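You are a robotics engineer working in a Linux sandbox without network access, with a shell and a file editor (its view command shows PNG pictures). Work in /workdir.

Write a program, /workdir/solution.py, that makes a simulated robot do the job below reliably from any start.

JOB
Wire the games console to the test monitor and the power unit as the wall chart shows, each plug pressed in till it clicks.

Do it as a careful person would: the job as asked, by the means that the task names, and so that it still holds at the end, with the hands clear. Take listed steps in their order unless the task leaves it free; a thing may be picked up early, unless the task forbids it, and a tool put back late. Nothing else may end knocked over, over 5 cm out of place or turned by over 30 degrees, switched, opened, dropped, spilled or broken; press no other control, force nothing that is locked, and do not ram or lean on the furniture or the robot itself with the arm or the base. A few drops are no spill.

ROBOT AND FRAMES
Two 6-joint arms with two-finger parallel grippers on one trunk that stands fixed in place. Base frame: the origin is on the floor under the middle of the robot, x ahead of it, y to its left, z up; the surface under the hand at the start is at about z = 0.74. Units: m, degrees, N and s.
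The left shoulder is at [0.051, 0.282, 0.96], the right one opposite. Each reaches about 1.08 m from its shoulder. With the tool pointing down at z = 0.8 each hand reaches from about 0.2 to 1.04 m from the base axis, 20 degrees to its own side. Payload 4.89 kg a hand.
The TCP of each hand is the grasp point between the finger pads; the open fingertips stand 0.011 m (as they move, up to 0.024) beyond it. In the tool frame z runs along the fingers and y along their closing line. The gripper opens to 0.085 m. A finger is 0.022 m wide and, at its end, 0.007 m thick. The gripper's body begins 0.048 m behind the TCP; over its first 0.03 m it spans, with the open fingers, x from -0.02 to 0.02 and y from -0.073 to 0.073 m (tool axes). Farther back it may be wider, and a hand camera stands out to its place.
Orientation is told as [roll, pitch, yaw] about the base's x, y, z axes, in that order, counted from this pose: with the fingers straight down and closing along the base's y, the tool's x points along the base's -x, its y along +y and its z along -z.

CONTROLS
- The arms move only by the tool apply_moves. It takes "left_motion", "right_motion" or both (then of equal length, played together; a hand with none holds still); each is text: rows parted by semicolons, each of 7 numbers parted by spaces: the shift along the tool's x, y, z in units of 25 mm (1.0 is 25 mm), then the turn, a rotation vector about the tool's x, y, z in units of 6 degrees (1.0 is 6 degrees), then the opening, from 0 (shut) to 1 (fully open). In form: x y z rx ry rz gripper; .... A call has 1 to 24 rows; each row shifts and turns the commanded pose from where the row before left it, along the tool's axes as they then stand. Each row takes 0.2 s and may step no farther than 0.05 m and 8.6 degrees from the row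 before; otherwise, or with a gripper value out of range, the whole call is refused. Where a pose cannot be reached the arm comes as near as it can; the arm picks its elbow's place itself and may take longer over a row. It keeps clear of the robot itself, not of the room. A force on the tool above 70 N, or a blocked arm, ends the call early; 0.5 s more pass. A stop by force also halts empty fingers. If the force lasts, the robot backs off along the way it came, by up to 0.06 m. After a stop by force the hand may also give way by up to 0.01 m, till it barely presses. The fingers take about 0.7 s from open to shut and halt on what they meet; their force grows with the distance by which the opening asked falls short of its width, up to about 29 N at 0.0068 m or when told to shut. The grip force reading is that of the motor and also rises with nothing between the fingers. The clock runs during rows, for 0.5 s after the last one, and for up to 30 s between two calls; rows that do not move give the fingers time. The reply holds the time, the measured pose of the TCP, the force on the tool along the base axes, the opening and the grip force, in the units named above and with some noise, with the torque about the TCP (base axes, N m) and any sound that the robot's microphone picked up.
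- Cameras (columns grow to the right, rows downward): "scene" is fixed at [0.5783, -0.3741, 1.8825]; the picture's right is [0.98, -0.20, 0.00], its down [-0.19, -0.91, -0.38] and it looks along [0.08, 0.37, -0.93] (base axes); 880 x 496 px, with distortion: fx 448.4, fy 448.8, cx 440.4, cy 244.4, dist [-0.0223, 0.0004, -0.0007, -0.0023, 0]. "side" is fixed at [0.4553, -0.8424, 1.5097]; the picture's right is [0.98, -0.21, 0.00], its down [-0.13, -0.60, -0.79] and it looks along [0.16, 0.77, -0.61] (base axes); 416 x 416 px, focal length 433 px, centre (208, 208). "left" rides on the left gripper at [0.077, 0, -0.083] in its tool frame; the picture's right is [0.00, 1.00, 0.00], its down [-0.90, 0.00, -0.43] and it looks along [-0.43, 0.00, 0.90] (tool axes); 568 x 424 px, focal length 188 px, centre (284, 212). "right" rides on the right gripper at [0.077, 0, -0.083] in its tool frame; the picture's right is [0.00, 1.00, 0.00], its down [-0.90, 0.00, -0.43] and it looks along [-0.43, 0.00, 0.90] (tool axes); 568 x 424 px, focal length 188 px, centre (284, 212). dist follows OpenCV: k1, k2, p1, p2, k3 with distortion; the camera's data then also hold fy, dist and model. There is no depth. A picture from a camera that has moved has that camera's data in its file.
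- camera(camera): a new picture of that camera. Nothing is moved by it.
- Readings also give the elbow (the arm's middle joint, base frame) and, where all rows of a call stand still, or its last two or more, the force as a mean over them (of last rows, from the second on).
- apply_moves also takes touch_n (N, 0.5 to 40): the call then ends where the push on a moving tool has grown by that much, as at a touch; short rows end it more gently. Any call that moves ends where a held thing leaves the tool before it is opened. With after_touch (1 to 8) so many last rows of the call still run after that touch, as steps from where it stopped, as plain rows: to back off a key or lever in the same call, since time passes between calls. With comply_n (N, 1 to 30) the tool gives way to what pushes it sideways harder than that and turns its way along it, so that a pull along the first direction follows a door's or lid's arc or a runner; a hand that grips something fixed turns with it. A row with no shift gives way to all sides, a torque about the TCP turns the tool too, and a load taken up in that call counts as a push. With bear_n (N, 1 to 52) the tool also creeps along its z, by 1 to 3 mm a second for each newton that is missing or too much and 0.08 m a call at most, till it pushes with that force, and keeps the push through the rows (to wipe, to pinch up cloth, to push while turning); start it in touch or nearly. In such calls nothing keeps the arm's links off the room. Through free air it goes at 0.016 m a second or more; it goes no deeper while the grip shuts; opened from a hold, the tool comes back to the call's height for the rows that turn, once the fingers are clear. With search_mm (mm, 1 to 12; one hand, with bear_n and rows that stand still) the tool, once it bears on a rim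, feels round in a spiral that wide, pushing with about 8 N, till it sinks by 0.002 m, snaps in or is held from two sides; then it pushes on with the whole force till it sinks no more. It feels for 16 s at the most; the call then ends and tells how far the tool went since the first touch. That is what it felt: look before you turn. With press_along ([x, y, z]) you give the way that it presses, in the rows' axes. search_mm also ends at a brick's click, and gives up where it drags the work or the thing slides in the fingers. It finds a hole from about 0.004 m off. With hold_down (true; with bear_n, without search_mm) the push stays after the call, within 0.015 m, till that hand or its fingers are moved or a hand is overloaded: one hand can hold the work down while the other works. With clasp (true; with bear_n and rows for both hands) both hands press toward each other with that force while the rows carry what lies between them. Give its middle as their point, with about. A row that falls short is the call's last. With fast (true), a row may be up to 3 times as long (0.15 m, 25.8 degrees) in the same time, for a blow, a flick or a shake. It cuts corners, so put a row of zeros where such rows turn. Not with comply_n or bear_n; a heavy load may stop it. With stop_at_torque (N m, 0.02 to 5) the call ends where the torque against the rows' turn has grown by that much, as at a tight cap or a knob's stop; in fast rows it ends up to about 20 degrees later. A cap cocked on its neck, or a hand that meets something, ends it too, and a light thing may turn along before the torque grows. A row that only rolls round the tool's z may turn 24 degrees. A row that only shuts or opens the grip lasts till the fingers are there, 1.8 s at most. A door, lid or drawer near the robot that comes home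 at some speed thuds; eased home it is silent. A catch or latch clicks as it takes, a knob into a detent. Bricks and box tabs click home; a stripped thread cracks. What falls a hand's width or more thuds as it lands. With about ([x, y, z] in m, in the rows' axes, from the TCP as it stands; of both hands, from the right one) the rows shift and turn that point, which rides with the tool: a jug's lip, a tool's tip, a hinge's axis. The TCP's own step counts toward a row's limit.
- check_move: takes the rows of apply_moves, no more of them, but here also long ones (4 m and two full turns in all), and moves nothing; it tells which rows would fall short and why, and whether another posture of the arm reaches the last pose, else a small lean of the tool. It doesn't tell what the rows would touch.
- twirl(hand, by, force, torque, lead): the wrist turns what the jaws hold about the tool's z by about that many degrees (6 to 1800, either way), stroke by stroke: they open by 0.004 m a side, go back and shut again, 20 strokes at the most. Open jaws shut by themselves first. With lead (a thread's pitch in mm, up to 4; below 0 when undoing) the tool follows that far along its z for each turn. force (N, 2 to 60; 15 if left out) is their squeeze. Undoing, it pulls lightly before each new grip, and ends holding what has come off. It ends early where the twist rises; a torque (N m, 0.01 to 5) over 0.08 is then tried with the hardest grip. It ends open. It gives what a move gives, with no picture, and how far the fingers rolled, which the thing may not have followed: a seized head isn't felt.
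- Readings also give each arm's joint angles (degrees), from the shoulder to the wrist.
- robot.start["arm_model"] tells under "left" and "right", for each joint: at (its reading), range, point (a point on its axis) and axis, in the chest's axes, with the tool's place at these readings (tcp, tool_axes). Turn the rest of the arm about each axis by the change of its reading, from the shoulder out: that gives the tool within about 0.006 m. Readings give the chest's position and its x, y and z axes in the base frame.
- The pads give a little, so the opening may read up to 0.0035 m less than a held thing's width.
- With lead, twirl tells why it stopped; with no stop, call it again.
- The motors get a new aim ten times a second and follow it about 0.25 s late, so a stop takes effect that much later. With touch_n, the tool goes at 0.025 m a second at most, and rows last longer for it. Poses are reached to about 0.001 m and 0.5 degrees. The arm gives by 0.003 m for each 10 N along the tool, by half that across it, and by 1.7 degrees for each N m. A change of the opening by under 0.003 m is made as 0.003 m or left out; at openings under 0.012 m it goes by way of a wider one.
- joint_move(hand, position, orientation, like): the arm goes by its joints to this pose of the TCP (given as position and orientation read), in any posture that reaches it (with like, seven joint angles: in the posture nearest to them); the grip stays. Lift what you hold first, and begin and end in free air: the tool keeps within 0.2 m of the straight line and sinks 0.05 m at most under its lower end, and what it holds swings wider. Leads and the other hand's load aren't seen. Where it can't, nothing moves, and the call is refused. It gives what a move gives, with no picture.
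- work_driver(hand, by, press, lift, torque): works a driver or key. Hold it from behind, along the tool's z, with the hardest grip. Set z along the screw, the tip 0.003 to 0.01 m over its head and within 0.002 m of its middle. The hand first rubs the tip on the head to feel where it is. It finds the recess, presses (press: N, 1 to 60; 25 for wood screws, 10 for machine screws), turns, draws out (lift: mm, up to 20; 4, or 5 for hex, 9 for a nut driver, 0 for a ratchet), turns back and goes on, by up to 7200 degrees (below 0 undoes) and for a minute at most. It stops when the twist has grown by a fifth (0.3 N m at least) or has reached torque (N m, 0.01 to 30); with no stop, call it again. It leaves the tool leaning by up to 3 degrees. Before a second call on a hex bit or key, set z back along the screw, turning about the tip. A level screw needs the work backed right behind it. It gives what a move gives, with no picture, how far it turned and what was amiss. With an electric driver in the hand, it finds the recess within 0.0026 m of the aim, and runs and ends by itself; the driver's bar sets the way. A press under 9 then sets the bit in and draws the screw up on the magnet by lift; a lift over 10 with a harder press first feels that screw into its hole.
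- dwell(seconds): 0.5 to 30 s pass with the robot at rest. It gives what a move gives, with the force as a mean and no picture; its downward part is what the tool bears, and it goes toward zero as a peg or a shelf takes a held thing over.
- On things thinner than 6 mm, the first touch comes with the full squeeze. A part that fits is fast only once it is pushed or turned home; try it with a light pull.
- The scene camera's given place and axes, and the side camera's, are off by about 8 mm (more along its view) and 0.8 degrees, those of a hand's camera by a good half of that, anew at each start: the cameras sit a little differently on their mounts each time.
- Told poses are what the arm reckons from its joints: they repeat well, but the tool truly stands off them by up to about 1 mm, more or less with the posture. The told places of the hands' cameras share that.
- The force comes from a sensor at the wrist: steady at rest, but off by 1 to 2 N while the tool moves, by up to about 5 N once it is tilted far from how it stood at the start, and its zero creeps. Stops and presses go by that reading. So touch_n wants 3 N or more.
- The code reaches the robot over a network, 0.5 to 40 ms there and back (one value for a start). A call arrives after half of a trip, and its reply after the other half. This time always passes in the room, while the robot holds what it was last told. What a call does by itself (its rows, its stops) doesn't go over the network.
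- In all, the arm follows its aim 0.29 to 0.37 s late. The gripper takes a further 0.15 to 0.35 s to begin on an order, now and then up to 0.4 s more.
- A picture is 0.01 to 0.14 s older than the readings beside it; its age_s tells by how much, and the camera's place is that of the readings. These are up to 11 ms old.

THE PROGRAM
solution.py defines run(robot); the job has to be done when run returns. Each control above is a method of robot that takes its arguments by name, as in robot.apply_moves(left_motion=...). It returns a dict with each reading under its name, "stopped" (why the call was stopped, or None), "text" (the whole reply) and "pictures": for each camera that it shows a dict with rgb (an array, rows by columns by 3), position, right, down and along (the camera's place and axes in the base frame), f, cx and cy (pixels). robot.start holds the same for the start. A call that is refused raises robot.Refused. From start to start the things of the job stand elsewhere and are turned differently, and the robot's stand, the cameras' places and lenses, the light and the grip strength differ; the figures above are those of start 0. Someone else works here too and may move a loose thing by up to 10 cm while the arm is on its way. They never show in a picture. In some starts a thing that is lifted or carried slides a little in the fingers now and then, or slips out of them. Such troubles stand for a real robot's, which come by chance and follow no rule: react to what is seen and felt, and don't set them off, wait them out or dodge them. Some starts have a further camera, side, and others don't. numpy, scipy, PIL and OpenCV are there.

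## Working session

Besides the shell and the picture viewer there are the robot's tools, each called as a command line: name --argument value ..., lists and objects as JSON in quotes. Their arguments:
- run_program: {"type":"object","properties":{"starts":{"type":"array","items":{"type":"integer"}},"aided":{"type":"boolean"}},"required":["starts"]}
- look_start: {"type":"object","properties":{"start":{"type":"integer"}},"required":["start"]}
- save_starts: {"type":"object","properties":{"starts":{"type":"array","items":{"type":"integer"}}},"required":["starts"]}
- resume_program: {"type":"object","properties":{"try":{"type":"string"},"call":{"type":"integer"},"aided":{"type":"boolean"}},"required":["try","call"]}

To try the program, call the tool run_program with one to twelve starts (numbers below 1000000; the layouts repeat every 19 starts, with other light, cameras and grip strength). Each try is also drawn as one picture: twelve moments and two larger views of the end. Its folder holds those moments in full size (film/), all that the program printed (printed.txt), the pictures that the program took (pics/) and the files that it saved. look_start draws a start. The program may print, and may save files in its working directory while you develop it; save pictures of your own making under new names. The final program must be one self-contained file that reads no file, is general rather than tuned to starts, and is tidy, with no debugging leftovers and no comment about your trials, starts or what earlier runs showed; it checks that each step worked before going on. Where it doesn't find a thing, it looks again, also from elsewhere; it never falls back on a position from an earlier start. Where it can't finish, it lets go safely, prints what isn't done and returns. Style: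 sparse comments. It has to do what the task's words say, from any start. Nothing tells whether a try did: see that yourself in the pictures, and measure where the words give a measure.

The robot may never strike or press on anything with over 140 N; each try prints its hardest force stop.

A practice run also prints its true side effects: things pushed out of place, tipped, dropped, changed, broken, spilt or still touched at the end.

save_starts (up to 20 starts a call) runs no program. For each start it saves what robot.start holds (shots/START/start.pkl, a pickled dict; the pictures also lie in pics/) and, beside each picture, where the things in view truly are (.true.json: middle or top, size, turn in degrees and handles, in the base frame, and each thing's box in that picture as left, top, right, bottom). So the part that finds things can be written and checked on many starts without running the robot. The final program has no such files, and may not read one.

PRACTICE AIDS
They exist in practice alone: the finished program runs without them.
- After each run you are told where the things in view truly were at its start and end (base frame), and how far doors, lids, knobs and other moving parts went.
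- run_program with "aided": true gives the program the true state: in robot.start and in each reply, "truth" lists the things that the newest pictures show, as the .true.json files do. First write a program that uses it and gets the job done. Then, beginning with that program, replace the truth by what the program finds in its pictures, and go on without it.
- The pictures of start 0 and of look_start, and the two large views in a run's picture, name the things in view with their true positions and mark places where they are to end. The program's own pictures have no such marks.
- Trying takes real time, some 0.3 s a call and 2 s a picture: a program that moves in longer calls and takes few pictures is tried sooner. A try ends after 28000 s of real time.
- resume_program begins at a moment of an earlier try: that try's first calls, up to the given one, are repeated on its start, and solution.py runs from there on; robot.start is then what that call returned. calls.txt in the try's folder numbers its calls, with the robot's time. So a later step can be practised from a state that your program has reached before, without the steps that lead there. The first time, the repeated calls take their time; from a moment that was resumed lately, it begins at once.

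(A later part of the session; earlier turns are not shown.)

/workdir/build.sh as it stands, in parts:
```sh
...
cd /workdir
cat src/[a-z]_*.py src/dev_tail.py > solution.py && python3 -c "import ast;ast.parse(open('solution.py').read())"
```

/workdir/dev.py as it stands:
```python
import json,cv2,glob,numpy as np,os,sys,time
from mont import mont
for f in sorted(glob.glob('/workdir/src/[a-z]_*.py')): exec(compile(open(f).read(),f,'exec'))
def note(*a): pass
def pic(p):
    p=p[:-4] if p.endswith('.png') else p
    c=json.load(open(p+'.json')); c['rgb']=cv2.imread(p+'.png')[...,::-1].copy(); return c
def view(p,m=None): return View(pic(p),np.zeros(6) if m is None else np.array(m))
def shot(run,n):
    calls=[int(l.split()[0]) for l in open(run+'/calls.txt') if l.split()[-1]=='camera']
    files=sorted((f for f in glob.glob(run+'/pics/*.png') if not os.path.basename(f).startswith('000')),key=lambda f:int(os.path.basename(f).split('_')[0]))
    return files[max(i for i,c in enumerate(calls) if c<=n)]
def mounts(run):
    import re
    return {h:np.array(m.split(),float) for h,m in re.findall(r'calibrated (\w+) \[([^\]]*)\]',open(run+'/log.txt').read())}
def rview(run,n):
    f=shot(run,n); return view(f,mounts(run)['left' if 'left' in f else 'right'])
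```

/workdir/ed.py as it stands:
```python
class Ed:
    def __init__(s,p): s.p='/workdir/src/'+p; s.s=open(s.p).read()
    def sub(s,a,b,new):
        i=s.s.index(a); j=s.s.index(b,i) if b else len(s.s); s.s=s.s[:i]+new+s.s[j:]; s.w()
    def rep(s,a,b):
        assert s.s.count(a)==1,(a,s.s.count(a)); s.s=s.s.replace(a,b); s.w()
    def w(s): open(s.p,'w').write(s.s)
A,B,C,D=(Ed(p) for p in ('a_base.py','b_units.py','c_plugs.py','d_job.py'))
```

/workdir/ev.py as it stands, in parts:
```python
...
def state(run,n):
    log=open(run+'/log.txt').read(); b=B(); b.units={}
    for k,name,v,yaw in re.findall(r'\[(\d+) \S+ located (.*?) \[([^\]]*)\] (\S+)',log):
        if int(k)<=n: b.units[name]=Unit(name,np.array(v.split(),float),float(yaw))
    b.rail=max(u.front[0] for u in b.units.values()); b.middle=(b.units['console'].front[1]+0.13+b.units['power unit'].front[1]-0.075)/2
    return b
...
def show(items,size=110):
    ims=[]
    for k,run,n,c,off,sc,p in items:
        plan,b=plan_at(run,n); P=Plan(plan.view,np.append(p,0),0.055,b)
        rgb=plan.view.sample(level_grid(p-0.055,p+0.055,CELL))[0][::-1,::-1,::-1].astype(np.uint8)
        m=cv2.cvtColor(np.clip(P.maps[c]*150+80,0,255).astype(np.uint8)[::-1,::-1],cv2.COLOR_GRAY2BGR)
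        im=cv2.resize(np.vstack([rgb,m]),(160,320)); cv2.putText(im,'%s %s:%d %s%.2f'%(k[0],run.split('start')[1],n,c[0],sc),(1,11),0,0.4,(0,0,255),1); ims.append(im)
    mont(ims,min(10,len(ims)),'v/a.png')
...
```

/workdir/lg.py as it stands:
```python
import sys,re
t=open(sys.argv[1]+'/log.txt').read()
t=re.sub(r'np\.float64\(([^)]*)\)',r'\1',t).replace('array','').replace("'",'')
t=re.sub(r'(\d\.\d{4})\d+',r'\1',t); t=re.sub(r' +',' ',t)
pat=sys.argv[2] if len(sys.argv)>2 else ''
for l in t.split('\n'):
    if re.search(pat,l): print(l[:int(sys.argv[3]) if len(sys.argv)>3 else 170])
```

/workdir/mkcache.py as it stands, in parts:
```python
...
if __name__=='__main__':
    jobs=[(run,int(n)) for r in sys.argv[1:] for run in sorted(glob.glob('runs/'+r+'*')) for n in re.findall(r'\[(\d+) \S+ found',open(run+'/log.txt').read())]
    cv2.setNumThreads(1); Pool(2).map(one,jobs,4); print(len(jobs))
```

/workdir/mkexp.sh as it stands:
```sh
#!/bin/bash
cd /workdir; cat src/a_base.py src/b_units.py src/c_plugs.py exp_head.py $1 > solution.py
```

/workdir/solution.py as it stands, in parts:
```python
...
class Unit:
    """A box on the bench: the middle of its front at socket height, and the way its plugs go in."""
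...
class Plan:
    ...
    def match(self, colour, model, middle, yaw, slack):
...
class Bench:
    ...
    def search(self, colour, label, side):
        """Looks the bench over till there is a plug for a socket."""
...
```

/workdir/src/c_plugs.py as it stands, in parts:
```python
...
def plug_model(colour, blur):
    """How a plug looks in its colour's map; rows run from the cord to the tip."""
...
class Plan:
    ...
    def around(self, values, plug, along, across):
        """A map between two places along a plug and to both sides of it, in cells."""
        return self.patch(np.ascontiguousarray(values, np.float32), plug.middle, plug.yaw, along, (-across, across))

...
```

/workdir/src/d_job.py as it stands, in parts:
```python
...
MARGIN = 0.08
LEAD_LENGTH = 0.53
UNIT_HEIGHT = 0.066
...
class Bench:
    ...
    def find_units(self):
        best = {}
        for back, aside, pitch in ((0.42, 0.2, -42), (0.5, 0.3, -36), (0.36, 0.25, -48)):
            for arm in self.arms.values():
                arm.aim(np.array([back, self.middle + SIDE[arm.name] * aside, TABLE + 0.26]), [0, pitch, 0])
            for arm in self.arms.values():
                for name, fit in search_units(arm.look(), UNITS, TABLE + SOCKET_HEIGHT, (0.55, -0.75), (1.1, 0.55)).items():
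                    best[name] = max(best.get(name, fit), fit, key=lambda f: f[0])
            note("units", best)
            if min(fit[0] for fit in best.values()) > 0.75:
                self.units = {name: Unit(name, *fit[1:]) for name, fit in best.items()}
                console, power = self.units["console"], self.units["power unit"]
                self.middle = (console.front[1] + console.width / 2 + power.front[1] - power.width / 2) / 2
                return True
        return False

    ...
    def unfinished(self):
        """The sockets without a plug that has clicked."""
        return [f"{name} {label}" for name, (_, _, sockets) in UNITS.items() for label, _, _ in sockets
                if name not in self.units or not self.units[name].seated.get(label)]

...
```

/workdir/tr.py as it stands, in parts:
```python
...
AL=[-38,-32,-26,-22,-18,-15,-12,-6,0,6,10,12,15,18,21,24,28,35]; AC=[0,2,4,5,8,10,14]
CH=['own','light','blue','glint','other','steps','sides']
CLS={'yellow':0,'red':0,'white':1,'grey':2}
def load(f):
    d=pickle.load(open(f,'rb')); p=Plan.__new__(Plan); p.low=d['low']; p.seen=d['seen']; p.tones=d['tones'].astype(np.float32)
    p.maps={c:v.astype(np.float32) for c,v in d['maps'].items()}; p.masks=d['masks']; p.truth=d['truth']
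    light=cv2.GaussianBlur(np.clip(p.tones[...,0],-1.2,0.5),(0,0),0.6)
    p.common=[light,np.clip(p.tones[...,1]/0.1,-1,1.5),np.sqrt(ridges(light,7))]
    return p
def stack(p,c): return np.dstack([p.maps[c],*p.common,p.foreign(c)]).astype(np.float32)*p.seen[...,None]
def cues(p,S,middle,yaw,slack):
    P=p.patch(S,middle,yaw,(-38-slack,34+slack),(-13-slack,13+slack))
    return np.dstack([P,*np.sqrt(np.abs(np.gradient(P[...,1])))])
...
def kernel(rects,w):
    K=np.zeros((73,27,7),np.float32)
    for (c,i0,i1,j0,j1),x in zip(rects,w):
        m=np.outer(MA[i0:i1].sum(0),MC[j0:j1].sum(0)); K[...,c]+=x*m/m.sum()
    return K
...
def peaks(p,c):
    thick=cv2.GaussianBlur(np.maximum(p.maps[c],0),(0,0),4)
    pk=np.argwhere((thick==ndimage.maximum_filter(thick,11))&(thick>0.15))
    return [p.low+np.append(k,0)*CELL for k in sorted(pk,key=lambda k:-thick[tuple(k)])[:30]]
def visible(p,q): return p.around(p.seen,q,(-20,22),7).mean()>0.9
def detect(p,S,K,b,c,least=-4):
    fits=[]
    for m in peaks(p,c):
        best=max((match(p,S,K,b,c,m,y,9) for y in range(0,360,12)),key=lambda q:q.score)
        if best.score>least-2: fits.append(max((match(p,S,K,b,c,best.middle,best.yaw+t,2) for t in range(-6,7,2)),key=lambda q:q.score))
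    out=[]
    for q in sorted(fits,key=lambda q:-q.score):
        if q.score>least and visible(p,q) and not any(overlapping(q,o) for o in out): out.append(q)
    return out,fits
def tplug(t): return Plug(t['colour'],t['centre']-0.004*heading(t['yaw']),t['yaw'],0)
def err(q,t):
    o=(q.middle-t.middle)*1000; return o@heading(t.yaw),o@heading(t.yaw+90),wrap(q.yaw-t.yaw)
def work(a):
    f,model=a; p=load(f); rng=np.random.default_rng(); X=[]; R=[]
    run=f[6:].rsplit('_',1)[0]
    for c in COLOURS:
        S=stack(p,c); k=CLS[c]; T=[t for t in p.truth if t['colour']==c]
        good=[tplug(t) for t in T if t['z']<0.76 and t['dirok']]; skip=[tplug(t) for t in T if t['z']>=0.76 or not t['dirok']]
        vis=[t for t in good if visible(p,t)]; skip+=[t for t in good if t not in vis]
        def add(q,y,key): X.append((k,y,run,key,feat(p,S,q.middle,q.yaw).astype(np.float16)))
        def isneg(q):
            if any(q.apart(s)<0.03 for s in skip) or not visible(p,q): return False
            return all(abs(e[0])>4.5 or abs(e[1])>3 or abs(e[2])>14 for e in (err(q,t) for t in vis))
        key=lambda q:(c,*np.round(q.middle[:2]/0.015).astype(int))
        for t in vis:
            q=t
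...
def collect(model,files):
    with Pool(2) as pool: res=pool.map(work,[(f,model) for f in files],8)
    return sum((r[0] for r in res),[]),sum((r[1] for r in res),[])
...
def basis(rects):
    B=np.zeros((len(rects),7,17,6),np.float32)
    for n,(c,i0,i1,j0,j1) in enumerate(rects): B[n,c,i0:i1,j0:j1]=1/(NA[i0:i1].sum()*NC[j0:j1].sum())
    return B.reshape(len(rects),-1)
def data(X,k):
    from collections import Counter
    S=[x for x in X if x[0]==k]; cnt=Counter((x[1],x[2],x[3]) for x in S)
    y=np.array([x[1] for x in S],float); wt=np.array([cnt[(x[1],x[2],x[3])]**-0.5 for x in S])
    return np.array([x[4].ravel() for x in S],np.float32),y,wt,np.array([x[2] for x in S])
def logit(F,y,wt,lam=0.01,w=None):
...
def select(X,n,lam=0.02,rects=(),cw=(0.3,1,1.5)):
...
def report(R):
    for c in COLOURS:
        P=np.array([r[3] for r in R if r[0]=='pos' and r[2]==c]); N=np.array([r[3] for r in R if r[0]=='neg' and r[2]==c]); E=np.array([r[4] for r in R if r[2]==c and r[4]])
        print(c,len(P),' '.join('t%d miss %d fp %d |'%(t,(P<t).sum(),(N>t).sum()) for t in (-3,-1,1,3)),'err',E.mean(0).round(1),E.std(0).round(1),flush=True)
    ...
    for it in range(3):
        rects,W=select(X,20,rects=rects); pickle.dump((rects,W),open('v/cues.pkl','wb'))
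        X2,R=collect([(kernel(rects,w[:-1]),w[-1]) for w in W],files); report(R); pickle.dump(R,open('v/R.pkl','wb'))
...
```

```bash
cd /workdir && cat > t33.py <<'E'
import json,glob,numpy as np
for run in sorted(glob.glob('runs/02[04]*')):
    best={}
    for f in glob.glob(run+'/truth*'):
        T=json.load(open(f))
        for i,x in enumerate(T):
            if 'lead' in x['name'] and i+2<len(T) and all('plug' in T[i+k]['name'] and T[i+k]['name'][:3]==x['name'][:3] for k in (1,2)):
                d=np.linalg.norm(np.subtract(T[i+1]['centre'],T[i+2]['centre'])); c=x['name'][:4]; best[c]=max(best.get(c,0),round(d,3))
    print(run,{k:float(v) for k,v in best.items()})
E
python3 t33.py; sleep 420; cat v/tr.log
```

```text
runs/020_start0 {'yell': 0.521, 'whit': 0.518, 'red ': 0.52, 'grey': 0.524}
runs/020_start1 {'yell': 0.521, 'whit': 0.512, 'red ': 0.52, 'grey': 0.524}
runs/020_start17 {'yell': 0.52, 'whit': 0.521, 'red ': 0.521, 'grey': 0.522}
runs/020_start2 {'yell': 0.522, 'whit': 0.521, 'red ': 0.513, 'grey': 0.523}
runs/020_start4 {'yell': 0.52, 'whit': 0.522, 'red ': 0.521, 'grey': 0.523}
runs/020_start8 {'yell': 0.522, 'whit': 0.521, 'red ': 0.521, 'grey': 0.523}
runs/024_start10 {'yell': 0.52, 'whit': 0.521, 'red ': 0.521, 'grey': 0.523}
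runs/024_start11 {'yell': 0.521, 'whit': 0.521, 'red ': 0.506, 'grey': 0.523}
runs/024_start13 {'yell': 0.521, 'whit': 0.521, 'red ': 0.521, 'grey': 0.523}
runs/024_start15 {'yell': 0.52, 'whit': 0.482, 'red ': 0.521, 'grey': 0.523}
runs/024_start17 {'yell': 0.52, 'whit': 0.521, 'red ': 0.521, 'grey': 0.522}
runs/024_start2 {'yell': 0.522, 'whit': 0.521, 'red ': 0.514, 'grey': 0.523}
runs/024_start3 {'yell': 0.503, 'whit': 0.523, 'red ': 0.522, 'grey': 0.524}
runs/024_start4 {'yell': 0.52, 'whit': 0.522, 'red ': 0.521, 'grey': 0.523}
runs/024_start6 {'yell': 0.522, 'whit': 0.52, 'red ': 0.515, 'grey': 0.524}
runs/024_start7 {'yell': 0.521, 'whit': 0.521, 'red ': 0.517, 'grey': 0.524}
runs/024_start8 {'yell': 0.522, 'whit': 0.521, 'red ': 0.521, 'grey': 0.524}
runs/024_start9 {'yell': 0.521, 'whit': 0.52, 'red ': 0.521, 'grey': 0.523}
loss [np.float64(94.5), np.float64(20.9), np.float64(38.3)] [8040, 6501, 7229]
```

```bash
cd /workdir && sed -i 's/^LEAD_LENGTH = 0.53/LEAD_LENGTH = 0.515/' src/d_job.py; cat exp_head.py; ls e*.py; cat $(ls -t e[0-9]*.py | head -1); sed -n 510,522p runs/024_start4/calls.txt; cat v/tr.log
```

```text
def note(*a): pass
np.set_printoptions(precision=1, suppress=True, linewidth=200)
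def mk(robot,name,opening=0):
    robot.start.setdefault("chest position",[0,0,0.96]); robot.start.setdefault("arm_model",{"left":{"point":[[0.06,0.42,0]]},"right":{"point":[[0.06,-0.42,0]]}})
    a=Arm(robot,name); a.opening=opening; return a
def truth(robot,arm):
    r=robot.camera(camera=arm.name)
    t=[x for x in r['truth'] if 'plug' in x['name']]
    x=min(t,key=lambda x:np.linalg.norm(x['centre']-arm.position))
    return "%s y%d t%d"%((np.array(x['centre'])*1000).astype(int),x['yaw'],x['tilt'])
def show(tag,robot,arm,sock,tipv,t=True):
    arm.resume()
    tip=arm.position+axes(arm.angles)@tipv
    F=arm.reading('ft_force'); T=arm.reading('torque')+np.cross(arm.position-tip,F)
    print(tag,'tip',(tip-sock)*1000,'ang',arm.angles,'F',F,'T',(T*100),'SNAP' if 'heard' in arm.reply['text'] else '',(arm.reply['stopped'] or '')[:50] if 'as much' not in (arm.reply['stopped'] or '') else '',truth(robot,arm) if t else '')
e1.py
e2.py
e3.py
ed.py
ev.py
exp_head.py
def note(*a): print(*a)
def run(robot):
    mk(robot,'right')
    b=Bench(robot); arm=b.arms['right']; arm.opening=0
    b.thumb_home(arm,np.array([0.8017,-0.0,0.7783]),[0,0,0],np.array([-0.027,0,0.02]))
    print(truth(robot,arm)); b.let_go(arm); print(arm.clicked)
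510 884.4 s apply_moves
511 885.2 s apply_moves
512 886.3 s dwell
513 887.9 s apply_moves
514 889.2 s apply_moves
515 890.0 s apply_moves
516 891.0 s apply_moves
517 893.8 s apply_moves
518 897.3 s apply_moves
519 898.3 s dwell
520 898.3 s camera
521 899.7 s apply_moves
522 900.7 s dwell
loss [np.float64(94.5), np.float64(20.9), np.float64(38.3)] [8040, 6501, 7229]
```

```bash
cd /workdir && cat > mkres.py <<'E'
# mkres.py RUN CALL "code using b (Bench)" -> solution.py that resumes with the bench state of that moment
import sys,re,glob,numpy as np
run,n,code=sys.argv[1],int(sys.argv[2]),sys.argv[3]
log=[(int(re.match(r'\[(\d+)',l)[1]),l) for l in open(run+'/log.txt') if re.match(r'\[(\d+)',l)]
units={};mount={};seated=[];cur=None
for k,l in log:
    if k>n: break
    if m:=re.search(r'located (.*?) \[([^\]]*)\] (\S+)',l): units[m[1]]=([float(v) for v in m[2].split()],float(m[3]))
    if m:=re.search(r'calibrated (\w+) \[([^\]]*)\]',l): mount[m[1]]=[float(v) for v in m[2].split()]
    if m:=re.search(r'==  (console|monitor|power unit) (VIDEO|L|R|9 V|12 V) ',l): cur=(m[1],m[2])
    if 'heard: : snap' in l: seated.append(cur)
src=''.join(open(f).read() for f in sorted(glob.glob('src/[a-d]_*.py')))
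src+=f'''

def run(robot):
    robot.start.setdefault("chest position",[0,0,0.96]); robot.start.setdefault("arm_model",{{"left":{{"point":[[0.06,0.42,0]]}},"right":{{"point":[[0.06,-0.42,0]]}}}})
    b=Bench(robot)
    b.units={{k:Unit(k,*v) for k,v in {units!r}.items()}}
    for k,v in {mount!r}.items(): b.arms[k].mount=np.array(v)
    for u,l in {seated!r}: b.units[u].seated[l]=True
    for u in b.units.values(): u.backed=True
    b.rail=max(u.front[0] for u in b.units.values()); b.middle=(b.units['console'].front[1]+0.13+b.units['power unit'].front[1]-0.075)/2
'''+''.join('    '+l+'\n' for l in code.split('\n'))+'    print(b.unfinished())\n'
open('solution.py','w').write(src+open('src/dev_tail.py').read().replace('> 1900','> 2600'))
E
python3 mkres.py runs/024_start4 517 "b.connect('console','R',1); b.connect('console','L',1)"; tail -62 solution.py | head -16 | cut -c1-200
```

```text
        print("Stopped by a refused move:", refusal)
    bench.leave()
    unfinished = bench.unfinished()
    print("Not done, no plug clicked home in: " + ", ".join(unfinished) if unfinished else "All ten plugs clicked home.")


def run(robot):
    robot.start.setdefault("chest position",[0,0,0.96]); robot.start.setdefault("arm_model",{"left":{"point":[[0.06,0.42,0]]},"right":{"point":[[0.06,-0.42,0]]}})
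    b=Bench(robot)
    b.units={k:Unit(k,*v) for k,v in {'power unit': ([0.7994, -0.3499, 0.7779], 0.532131708553917), 'monitor': ([0.8, -0.1329, 0.7779], 0.7669269197295369), 'console': ([0.7991, 0.145, 0.7803], -0.603
    for k,v in {'left': [0.0028, -0.0019, 0.0025, -0.0036, -0.0056, 0.0121], 'right': [-0.0007, 0.0037, -0.0019, -0.0101, 0.0062, -0.0106]}.items(): b.arms[k].mount=np.array(v)
    for u,l in [('monitor', 'VIDEO'), ('monitor', 'R'), ('monitor', 'L'), ('console', '9 V'), ('power unit', '9 V'), ('monitor', '12 V'), ('power unit', '12 V')]: b.units[u].seated[l]=True
    for u in b.units.values(): u.backed=True
    b.rail=max(u.front[0] for u in b.units.values()); b.middle=(b.units['console'].front[1]+0.13+b.units['power unit'].front[1]-0.075)/2
    b.connect('console','R',1); b.connect('console','L',1)
    print(b.unfinished())
```

resume_program --try "024_start4" --call 517 --aided true

```text
start 4: the program ran to its end; ended at 1022 s after 78 calls; force stops 0; side effects: none; picture: runs/025_start4/film.png
truly, at the start (base frame, m): yellow phono lead middle [0.775, -0.062, 0.742]; yellow phono plug middle [0.773, 0.198, 0.746], turned -180.0 degrees; yellow phono plug middle [0.776, -0.322, 0.746], turned -179.0 degrees; white phono lead middle [0.556, -0.025, 0.744]; white phono plug middle [0.553, 0.236, 0.746], turned -179.0 degrees; white phono plug middle [0.579, -0.285, 0.746], turned -177.0 degrees; red phono lead middle [0.518, 0.012, 0.743]; red phono plug middle [0.521, 0.273, 0.746], turned 180.0 degrees; red phono plug middle [0.518, -0.248, 0.746], turned 178.0 degrees; grey supply lead middle [0.581, -0.066, 0.743]; grey supply plug middle [0.648, 0.183, 0.746], turned 165.0 degrees; grey supply plug middle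 [0.513, -0.314, 0.746], turned 167.0 degrees; grey supply lead middle [0.594, -0.149, 0.743]; grey supply plug middle [0.643, 0.108, 0.746], turned 169.0 degrees; grey supply plug middle [0.546, -0.405, 0.746], turned 170.0 degrees; games console middle [0.904, 0.145, 0.802], turned -90.0 degrees
truly, at the end (base frame, m): yellow phono lead middle [0.741, 0.026, 0.754]; yellow phono plug middle [0.766, 0.237, 0.746], turned 17.0 degrees; yellow phono plug middle [0.791, -0.055, 0.778], turned -88.0 degrees; white phono lead middle [0.688, 0.019, 0.757]; white phono plug middle [0.791, 0.195, 0.778], turned 90.0 degrees; white phono plug middle [0.791, -0.097, 0.778], turned -89.0 degrees; red phono lead middle [0.676, 0.002, 0.754]; red phono plug middle [0.791, 0.153, 0.778], turned 90.0 degrees; red phono plug middle [0.791, -0.138, 0.778], turned -90.0 degrees; grey supply lead middle [0.697, -0.121, 0.755]; grey supply plug middle [0.792, 0.053, 0.778], turned 91.0 degrees; grey supply plug middle [0.792, -0.313, 0.778], turned -91.0 degrees; grey supply lead middle [0.694, -0.241, 0.757]; grey supply plug middle [0.792, -0.208, 0.778], turned 88.0 degrees; grey supply plug middle [0.792, -0.386, 0.778], turned -90.0 degrees; games console middle [0.906, 0.145, 0.802], turned -90.0 degrees
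['console VIDEO']
```

```bash
cd /workdir; python3 lg.py runs/025_start4 '' 150 | grep -v found; cat v/tr.log
```

```text
[4 898s] == console R left -0.0 by left
[7 902s] neighbours 56 0 covered False
[13 910s] blocked at 0.0108 0
[16 914s] == console R left -0.0 by left
[19 916s] neighbours 22 0 covered False
[26 929s] pinched roll 0 run 0.04 touch -0.0001 width 0.0115 table 0.7399
[34 947s] socket console R [0.8005 0.1531 0.7803] [ 1.3172 -0.8744 0. ] -0.3
[34 947s] held drop 0.0195 [-25. 0. 19.5] 0.0
[39 957s] touch [ 2.1 0.1 -0.3]
[40 959s] pressed travel [ 0.7 -0.1 0.6] False [-14.2 1.6 2.9]
[41 961s] heard: : snap
[41 961s] harder travel [ 7.6 -0.1 0.3] True [-25.7 0.6 3.8]
[46 966s] == console L left -0.0 by left
[49 970s] neighbours 0 0 covered False
[55 980s] pinched roll 0 run 0.00 touch 0.0001 width 0.0115 table 0.7400
[63 997s] socket console L [0.8002 0.1951 0.7803] [-0.5978 0.0254 0. ] -0.3
[63 997s] held drop 0.0195 [-25.2466 0. 18.959 ] -1.0
[68 1008s] touch [ 2.7 0.1 -0.8]
[69 1010s] pressed travel [ 0.5 -0.1 0.4] False [-16.9 1. 3.1]
[70 1012s] harder travel [ 3.1 -0.3 0.2] False [-26.5 2.2 5.3]
[73 1017s] heard: : snap
[73 1017s] rocked travel [ 9.6 -0.2 -0.7] True [ 0.2 2.7 -0.3]

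loss [np.float64(94.5), np.float64(20.9), np.float64(38.3)] [8040, 6501, 7229]
```

```bash
cd /workdir; ps aux | grep tr.py | head; free -m; cat v/tr.log
```

```text
agent     6397  0.0  0.0   4320  2676 ?        S    01:27   0:00 grep tr.py
               total        used        free      shared  buff/cache   available
Mem:            3984         808        2761          13         650        3176
Swap:              0           0           0
loss [np.float64(94.5), np.float64(20.9), np.float64(38.3)] [8040, 6501, 7229]
yellow 266 t-3 miss 250 fp 2609 | t-1 miss 250 fp 2609 | t1 miss 250 fp 2594 | t3 miss 250 fp 1944 | err [ 0.9 -0.5  1.8] [1. 1. 7.]
white 255 t-3 miss 19 fp 4548 | t-1 miss 19 fp 3028 | t1 miss 19 fp 1746 | t3 miss 23 fp 627 | err [-0.1  0.1 -1.6] [1.4 1.  2.2]
red 233 t-3 miss 218 fp 1815 | t-1 miss 218 fp 1815 | t1 miss 218 fp 1767 | t3 miss 218 fp 1232 | err [ 0.4  0.3 -0.9] [1.  0.9 1.7]
grey 516 t-3 miss 18 fp 8157 | t-1 miss 18 fp 6968 | t1 miss 19 fp 4490 | t3 miss 40 fp 1645 | err [ 0.  -0.   0.4] [1.2 1.  1.6]
```

```bash
cd /workdir && python3 - <<'E'
from ed import *
D.rep('''        best = {}
        for back, aside, pitch''','''        best = {}
        self.parked.clear()
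        for back, aside, pitch''')
E
while pgrep -f "python3.13 tr.py" >/dev/null; do sleep 20; done; cat v/tr.log
```

```text
Still running in the background as job /tmp/bash_jobs.1000/8eb9109fd90e (pid 6418).
```

```bash
cd /workdir; cat v/tr.log; ps aux | grep tr.py | head -4
```

```text
loss [np.float64(94.5), np.float64(20.9), np.float64(38.3)] [8040, 6501, 7229]
yellow 266 t-3 miss 250 fp 2609 | t-1 miss 250 fp 2609 | t1 miss 250 fp 2594 | t3 miss 250 fp 1944 | err [ 0.9 -0.5  1.8] [1. 1. 7.]
white 255 t-3 miss 19 fp 4548 | t-1 miss 19 fp 3028 | t1 miss 19 fp 1746 | t3 miss 23 fp 627 | err [-0.1  0.1 -1.6] [1.4 1.  2.2]
red 233 t-3 miss 218 fp 1815 | t-1 miss 218 fp 1815 | t1 miss 218 fp 1767 | t3 miss 218 fp 1232 | err [ 0.4  0.3 -0.9] [1.  0.9 1.7]
grey 516 t-3 miss 18 fp 8157 | t-1 miss 18 fp 6968 | t1 miss 19 fp 4490 | t3 miss 40 fp 1645 | err [ 0.  -0.   0.4] [1.2 1.  1.6]
loss [np.float64(197.2), np.float64(41.5), np.float64(62.3)] [12925, 10587, 12215]
agent     7139  0.0  0.0   4320  2700 ?        S    01:57   0:00 grep tr.py
```

```bash
cd /workdir && cat > t34.py <<'E'
from tr import *
from collections import defaultdict
E=defaultdict(list)
for f in sorted(glob.glob('cache/*.pkl'))[::3]:
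    p=load(f)
    for t in p.truth:
        if t['colour'] in('yellow','red') and t['z']<0.76 and t['dirok']:
            q=tplug(t)
            if not visible(p,q): continue
            m=plug_model('red',0.0015); b=max((p.match(q.colour,m,q.middle,q.yaw+d,7) for d in (-8,-4,0,4,8,180)),key=lambda q:q.score)
            e=err(b,q); E[f[6:].rsplit('_',1)[0]].append(e)
            if abs(e[0])>4 or abs(e[1])>3 or abs(e[2])>8: print(f,t['colour'],np.round(e,1),round(b.score,2))
for k,v in E.items(): print(k,len(v),np.median(v,0).round(1),np.std(v,0).round(1))
E
OMP_NUM_THREADS=1 python3 t34.py
```

```text
cache/020_start0_404.pkl yellow [ 4. -0.  0.] 0.88
cache/020_start4_399.pkl red [ 7. -1.  0.] 0.9
cache/024_start10_105.pkl red [4. 0. 0.] 0.94
cache/024_start15_394.pkl yellow [ 4.9 -1.3 -4. ] 0.81
cache/024_start17_396.pkl yellow [ 5.1  0.6 -4. ] 0.88
cache/024_start4_1067.pkl red [  -7.   -7. -180.] 0.0
cache/024_start4_1102.pkl red [ 7.9 -6.   8. ] -0.01
cache/024_start4_1163.pkl red [   7.   -7. -180.] 0.0
cache/024_start4_1180.pkl red [-7.9  6.   8. ] 0.18
cache/024_start4_144.pkl yellow [ 3.8 -3.3 -4. ] 0.92
cache/024_start4_721.pkl red [-7.9  6.   8. ] 0.17
cache/024_start4_759.pkl red [ 7.9 -6.   8. ] -0.0
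cache/024_start4_790.pkl red [-4.4  2.4  8. ] 0.0
cache/024_start4_810.pkl red [-7.5 -3.  -8. ] 0.0
cache/024_start4_848.pkl red [6.  7.9 8. ] 0.0
cache/024_start4_868.pkl red [-7.5  3.   8. ] 0.0
cache/024_start4_906.pkl red [   1.   -4. -180.] 0.0
cache/024_start4_926.pkl red [-3.  6.  0.] 0.0
cache/024_start4_961.pkl red [ 7.9 -6.   8. ] -0.01
cache/024_start6_328.pkl red [6. 1. 0.] 0.91
cache/024_start6_759.pkl yellow [2.8 3.2 4. ] 0.83
020_start0 7 [ 1. -0.  0.] [1.4 0.6 2. ]
020_start17 8 [ 1.5  0.9 -2. ] [0.8 0.7 2. ]
020_start1 7 [ 1. -0. -4.] [0.9 0.6 2. ]
020_start2 3 [-0.  1.  0.] [0.5 0.  0. ]
020_start4 20 [-0.  0.  0.] [2.6 1.  1.7]
020_start8 11 [ 1.1  0.  -4. ] [0.9 0.8 1.9]
024_start10 6 [ 1.5 -0.  -4. ] [1.4 0.7 1.9]
024_start11 8 [ 0.9 -1.  -4. ] [1.2 0.9 1.7]
024_start13 5 [ 2.  -0.3  0. ] [1.3 0.5 1.6]
024_start15 8 [ 1.5 -0.5  0. ] [2.  0.9 1.9]
024_start17 6 [ 1.   0.3 -4. ] [1.6 0.9 1.9]
024_start2 4 [ 0.5 -0.5 -2. ] [0.5 0.5 2. ]
024_start3 7 [ 0. -0.  0.] [1.2 0.5 1.8]
024_start4 35 [ 1. -0.  0.] [ 4.4  3.6 50.9]
024_start6 16 [ 0.9 -0.9 -4. ] [1.9 1.5 3.2]
024_start7 5 [ 1.  -0.1 -4. ] [1.4 0.8 2. ]
024_start8 8 [ 1.9 -0.6 -4. ] [0.5 0.8 1.3]
024_start9 5 [ 1. -0.  0.] [1.  0.8 2. ]
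```

```bash
cd /workdir && while [ $(wc -l < v/tr.log) -lt 10 ]; do sleep 10; done; sleep 20; pkill -f "python3.13 tr.py"; tail -4 v/tr.log
sed -i "s/if t\['z'\]<0.76 and t\['dirok'\]\]; skip=\[tplug(t) for t in T if t\['z'\]>=0.76 or not t\['dirok'\]\]/if 0.742<t['z']<0.76 and t['dirok']]; skip=[tplug(t) for t in T if not(0.742<t['z']<0.76 and t['dirok'])]/" tr.py; grep -c "0.742" tr.py
cat > tr2.py <<'E'
from tr import *
X=pickle.load(open('v/X.pkl','rb')); rects,W=pickle.load(open('v/cues.pkl','rb'))
X=[x for x in X if not(x[1] and x[2]=='024_start4' and x[0]<2 and x[4][0,6:10,:2].astype(float).sum()/(22*7)<0.05)]
files=sorted(glob.glob('cache/*.pkl'))
for it in range(int(sys.argv[1])):
    rects,W=select(X,20,rects=rects); pickle.dump((rects,W),open('v/cues.pkl','wb'))
    X2,R=collect([(kernel(rects,w[:-1]),w[-1]) for w in W],files[it%2::2]); report(R); pickle.dump(R,open('v/R%d.pkl'%(it%2),'wb'))
    X=X+[x for x in X2 if not x[1]]; pickle.dump(X,open('v/X.pkl','wb'))
rects,W=select(X,20,rects=rects); pickle.dump((rects,W),open('v/cues.pkl','wb'))
E
OMP_NUM_THREADS=1 OPENBLAS_NUM_THREADS=1 python3 tr2.py 2 > v/tr2.log 2>&1; cat v/tr2.log
```

```text
white 255 t-3 miss 3 fp 859 | t-1 miss 3 fp 286 | t1 miss 13 fp 49 | t3 miss 32 fp 3 | err [ 0.4  0.4 -1.4] [1.3 1.3 1.4]
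red 233 t-3 miss 51 fp 1496 | t-1 miss 51 fp 120 | t1 miss 57 fp 11 | t3 miss 105 fp 0 | err [ 0.6  0.1 -0.4] [1.4 0.8 1.6]
grey 516 t-3 miss 11 fp 418 | t-1 miss 15 fp 115 | t1 miss 29 fp 16 | t3 miss 91 fp 2 | err [-0.1 -0.   0.4] [1.2 1.  1.6]
loss [np.float64(232.8), np.float64(42.4), np.float64(73.8)] [17668, 13895, 14973]
1
Still running in the background as job /tmp/bash_jobs.1000/f18e74fe6df0 (pid 7173).
```

```bash
cd /workdir; cat v/tr2.log; ps aux | grep "tr2.py" | head -4
```

```text
loss [np.float64(112.5), np.float64(42.1), np.float64(75.1)] [17629, 13895, 14973]
yellow 130 t-3 miss 3 fp 56 | t-1 miss 4 fp 13 | t1 miss 12 fp 1 | t3 miss 38 fp 0 | err [ 0.4 -0.4 -0.9] [1.3 1.  4.1]
white 129 t-3 miss 0 fp 34 | t-1 miss 1 fp 3 | t1 miss 4 fp 0 | t3 miss 17 fp 0 | err [ 0.8  0.3 -1.3] [1.4 1.1 1.2]
red 93 t-3 miss 0 fp 45 | t-1 miss 0 fp 2 | t1 miss 1 fp 0 | t3 miss 15 fp 0 | err [ 0.8 -0.1 -1. ] [1.1 0.8 1.3]
grey 252 t-3 miss 5 fp 53 | t-1 miss 8 fp 6 | t1 miss 17 fp 1 | t3 miss 53 fp 1 | err [-0.2 -0.1  0.2] [1.2 0.9 1.3]
loss [np.float64(133.1), np.float64(51.2), np.float64(72.1)] [19112, 14815, 16047]
agent     7604  0.0  0.0   4320  2648 ?        S    02:33   0:00 grep tr2.py
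```

```bash
cd /workdir && while pgrep -f "python3.13 tr2.py" >/dev/null; do sleep 10; done; tail -5 v/tr2.log; cat > t35.py <<'E'
from ev import *
R=pickle.load(open('v/R0.pkl','rb'))+pickle.load(open('v/R1.pkl','rb'))
def it(r):
    run,n=r[1][6:-4].rsplit('_',1); return (r[0],'runs/'+run,int(n),r[2],0,r[3],r[5])
m=[it(r) for r in R if r[0]=='pos' and r[3]<-1.5]; print(len(m)); show(m[:30]); os.rename('v/a.png','v/b.png')
m=[it(r) for r in sorted(R,key=lambda r:-r[3]) if r[0]=='neg' and r[3]>-1]; print(len(m)); show(m[:20])
E
python3 t35.py
```

```text
yellow 136 t-3 miss 0 fp 17 | t-1 miss 2 fp 0 | t1 miss 12 fp 0 | t3 miss 40 fp 0 | err [ 0.4 -0.3 -1.6] [1.4 1.  2. ]
white 126 t-3 miss 5 fp 23 | t-1 miss 6 fp 1 | t1 miss 12 fp 0 | t3 miss 20 fp 0 | err [ 0.7  0.3 -1.6] [1.3 1.2 1.2]
red 92 t-3 miss 0 fp 9 | t-1 miss 1 fp 0 | t1 miss 4 fp 0 | t3 miss 25 fp 0 | err [ 0.7  0.2 -0.7] [1.4 0.9 1.3]
grey 264 t-3 miss 8 fp 32 | t-1 miss 11 fp 1 | t1 miss 20 fp 0 | t3 miss 55 fp 0 | err [-0.  -0.1  0.4] [1.2 0.9 1.4]
loss [np.float64(146.9), np.float64(53.7), np.float64(73.7)] [20567, 15507, 17060]
28
26
```

View /workdir/v/b.png

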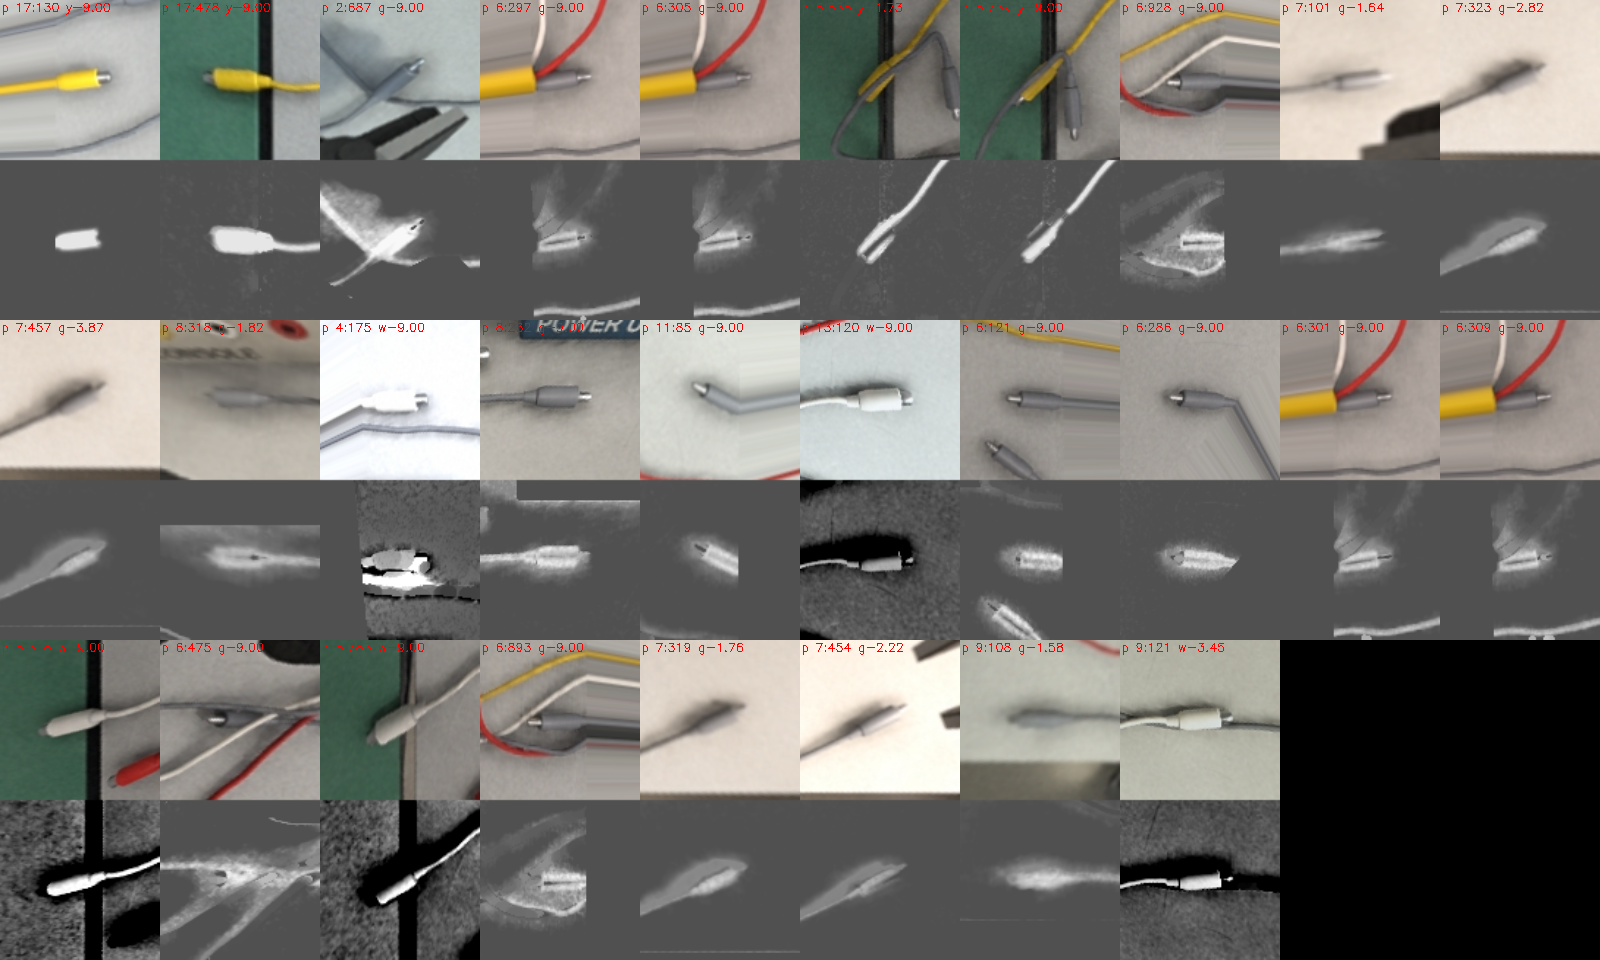

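View /workdir/v/a.png

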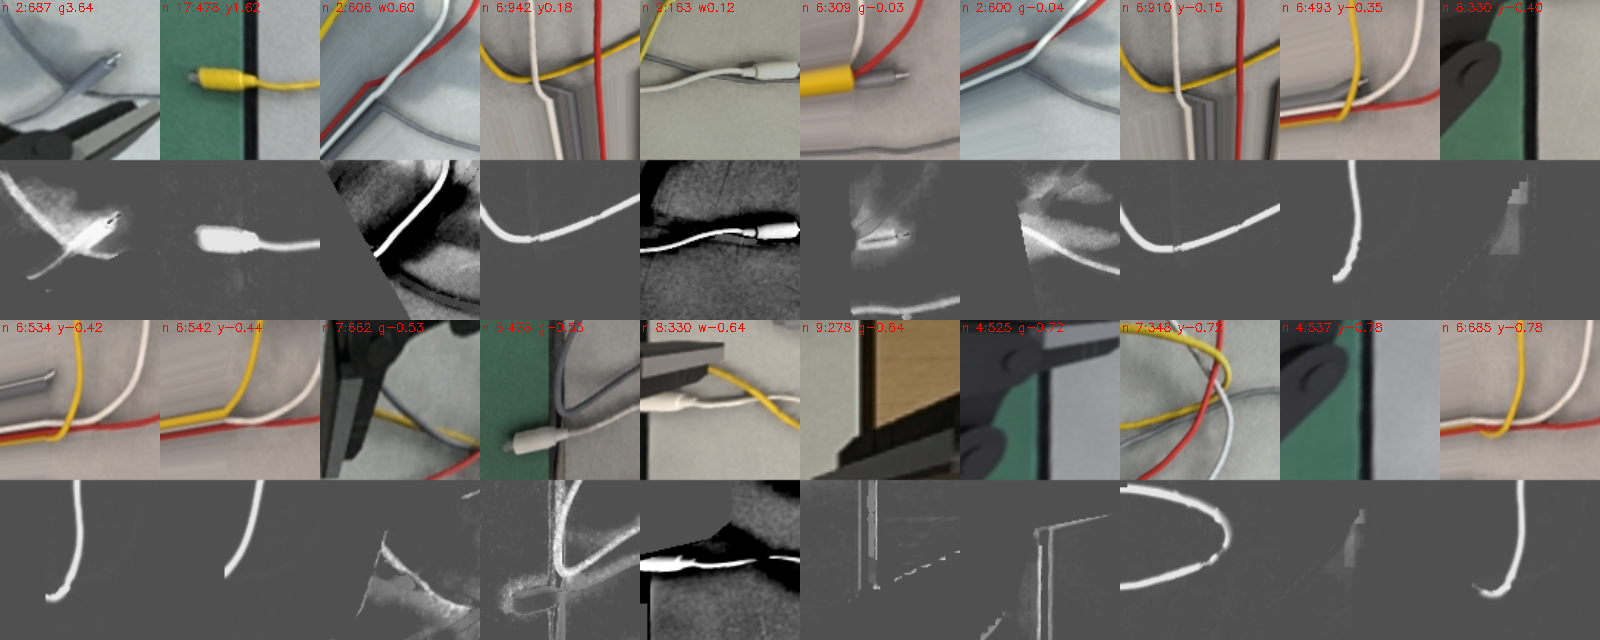

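```bash
cd /workdir && cat > t36.py <<'E'
from tr import *
rects,W=pickle.load(open('v/cues.pkl','rb')); model=[(kernel(rects,w[:-1]),w[-1]) for w in W]
for r,w in zip(rects,np.array(W).T): print(CH[r[0]],(AL[r[1]],AL[r[2]]),(AC[r[3]],AC[r[4]]),w.round(1))
print(np.array(W)[:,-1])
R=pickle.load(open('v/R0.pkl','rb'))+pickle.load(open('v/R1.pkl','rb'))
for r in R:
    if r[0]=='pos' and r[3]<-3:
        p=load(r[1]); c=r[2]; S=stack(p,c); t=min((tplug(t) for t in p.truth if t['colour']==c),key=lambda t:np.linalg.norm(t.middle[:2]-r[5]))
        b=max((match(p,S,*model[CLS[c]],c,t.middle,t.yaw+d,3) for d in (-6,-3,0,3,6)),key=lambda q:q.score)
        pk=peaks(p,c); d=[np.linalg.norm((k-t.middle)[:2]) for k in pk]
        print(r[1][6:-4],c,'at truth %.1f'%b.score,'peaks',len(pk),'nearest %.0f rank %d'%(min(d)*1000,np.argmin(d)) if d else '','seen %.2f'%p.around(p.seen,t,(-38,34),13).mean(),visible(p,b))
E
OMP_NUM_THREADS=1 python3 t36.py
```

```text
light (10, 12) (4, 5) [-0.  -0.4 -7.8]
light (-12, 12) (0, 2) [ 1.  -1.4  9.5]
sides (24, 28) (0, 5) [ -1.4  -9.  -13.2]
own (-26, 10) (8, 10) [-11.3  -6.1   0.3]
own (15, 18) (2, 8) [-2.5 -1.4 -8.3]
own (-38, 15) (0, 2) [8.2 3.7 4.2]
own (6, 15) (4, 5) [9.1 3.9 6.5]
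steps (-15, -12) (4, 5) [ 8.6  9.2 11.3]
blue (-15, 12) (0, 4) [ 4.5 -0.7  8.1]
blue (-38, 15) (5, 14) [ -5.    1.9 -12.1]
own (-26, -22) (4, 5) [-4.1 -2.4 -3.1]
other (-32, 24) (8, 14) [ -0.2  -2.8 -10.9]
own (-12, -6) (4, 5) [5.  0.6 4.8]
steps (6, 10) (2, 5) [ -3.6 -13.5 -19.9]
own (18, 24) (2, 5) [-6.2 -3.8 -1.7]
steps (12, 15) (4, 5) [-0.5  0.2 12.8]
steps (0, 10) (2, 5) [  1.1 -13.  -20.9]
own (-38, -32) (0, 2) [-0.4  1.   3.8]
sides (18, 21) (0, 4) [ 2.8  6.6 11.8]
glint (10, 15) (5, 8) [  5.7   5.4 -13.5]
[-13.48820885 -14.61492068 -15.49949426]
020_start17_130 yellow at truth 3.6 peaks 9 nearest 0 rank 0 seen 0.70 False
020_start17_478 yellow at truth 1.5 peaks 7 nearest 2 rank 0 seen 1.00 True
024_start2_687 grey at truth 3.5 peaks 21 nearest 4 rank 0 seen 1.00 True
024_start6_297 grey at truth 0.7 peaks 25 nearest 8 rank 0 seen 0.74 True
024_start6_305 grey at truth -0.4 peaks 23 nearest 5 rank 0 seen 0.72 True
024_start6_759 yellow at truth -3.8 peaks 8 nearest 6 rank 0 seen 1.00 True
024_start6_928 grey at truth 2.3 peaks 18 nearest 8 rank 0 seen 0.72 True
024_start7_457 grey at truth -1.9 peaks 23 nearest 1 rank 0 seen 1.00 True
020_start4_175 white at truth -4.9 peaks 8 nearest 15 rank 3 seen 0.82 True
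020_start8_232 grey at truth 8.2 peaks 9 nearest 10 rank 0 seen 0.78 False
024_start11_85 grey at truth -0.1 peaks 20 nearest 2 rank 0 seen 0.70 False
024_start13_120 white at truth -2.4 peaks 12 nearest 8 rank 0 seen 1.00 True
024_start6_121 grey at truth 4.2 peaks 19 nearest 1 rank 0 seen 0.70 False
024_start6_286 grey at truth 3.2 peaks 26 nearest 1 rank 1 seen 0.74 True
024_start6_301 grey at truth 0.7 peaks 24 nearest 5 rank 0 seen 0.72 True
024_start6_309 grey at truth -0.6 peaks 21 nearest 6 rank 0 seen 0.73 True
024_start6_328 white at truth 1.1 peaks 22 nearest 4 rank 0 seen 0.81 True
024_start6_475 grey at truth -1.5 peaks 30 nearest 2 rank 0 seen 0.76 True
024_start6_783 white at truth -2.7 peaks 18 nearest 15 rank 0 seen 0.88 True
024_start6_893 grey at truth 1.4 peaks 16 nearest 9 rank 0 seen 0.72 False
024_start9_121 white at truth -0.5 peaks 12 nearest 7 rank 0 seen 1.00 True
```

```bash
cd /workdir && python3 - <<'E'
s=open('tr.py').read()
s=s.replace("""wt=np.array([cnt[(x[1],x[2],x[3])]**-0.5 for x in S])""","""wt=np.array([cnt[(x[1],x[2],x[3])]**-0.5*((0.08,0.3,0.4)[k] if not x[1] and (1,x[2],x[3]) in cnt else 1) for x in S])""")
s=s.replace("""        best=max((match(p,S,K,b,c,m,y,9) for y in range(0,360,12)),key=lambda q:q.score)
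        if best.score>least-2: fits.append(max((match(p,S,K,b,c,best.middle,best.yaw+t,2) for t in range(-6,7,2)),key=lambda q:q.score))
""","""        for best in sorted((match(p,S,K,b,c,m,y,11) for y in range(0,360,12)),key=lambda q:-q.score)[:3]:
            if best.score>least-3: fits.append(max((match(p,S,K,b,c,best.middle,best.yaw+t,2) for t in range(-6,7,2)),key=lambda q:q.score))
""")
s=s.replace("return p.around(p.seen,q,(-20,22),7).mean()>0.9","return p.around(p.seen,q,(-24,22),7).mean()>0.92")
s=s.replace("abs(e[0])>4.5 or abs(e[1])>3 or","abs(e[0])>6 or abs(e[1])>4 or")
s=s.replace("[:30]]","[:20]]")
open('tr.py','w').write(s)
E
cat > t37.py <<'E'
from tr import *
X=pickle.load(open('v/X.pkl','rb')); rects,W=pickle.load(open('v/cues.pkl','rb'))
rects,W=select(X,20,rects=rects,cw=(0.7,1,1.3)); pickle.dump((rects,W),open('v/cues.pkl','wb'))
for k in range(3):
    F,y,wt,runs=data(X,k); A=F@basis(rects).T; u=np.unique(runs); s=np.zeros(len(y))
    for j in range(6):
        te=np.isin(runs,u[j::6]); w=logit(A[~te],y[~te],wt[~te],0.02)[0]; s[te]=A[te]@w[:-1]+w[-1]
    far=(y==0)&(wt>0.41)
    print(k,'cv pos',np.percentile(s[y==1],[1,3,10,50]).round(1),'far neg >-2,0,2:',[(s[far]>t).sum() for t in (-2,0,2)])
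E
OMP_NUM_THREADS=2 python3 t37.py
```

```text
loss [np.float64(76.7), np.float64(35.2), np.float64(69.6)] [20567, 15507, 17060]
0 cv pos [-13.4  -1.    1.4   4.6] far neg >-2,0,2: [np.int64(14), np.int64(2), np.int64(2)]
1 cv pos [-5.2 -3.4  0.7  5.3] far neg >-2,0,2: [np.int64(3), np.int64(0), np.int64(0)]
2 cv pos [-2.8 -1.2  1.1  4.8] far neg >-2,0,2: [np.int64(17), np.int64(1), np.int64(0)]
```

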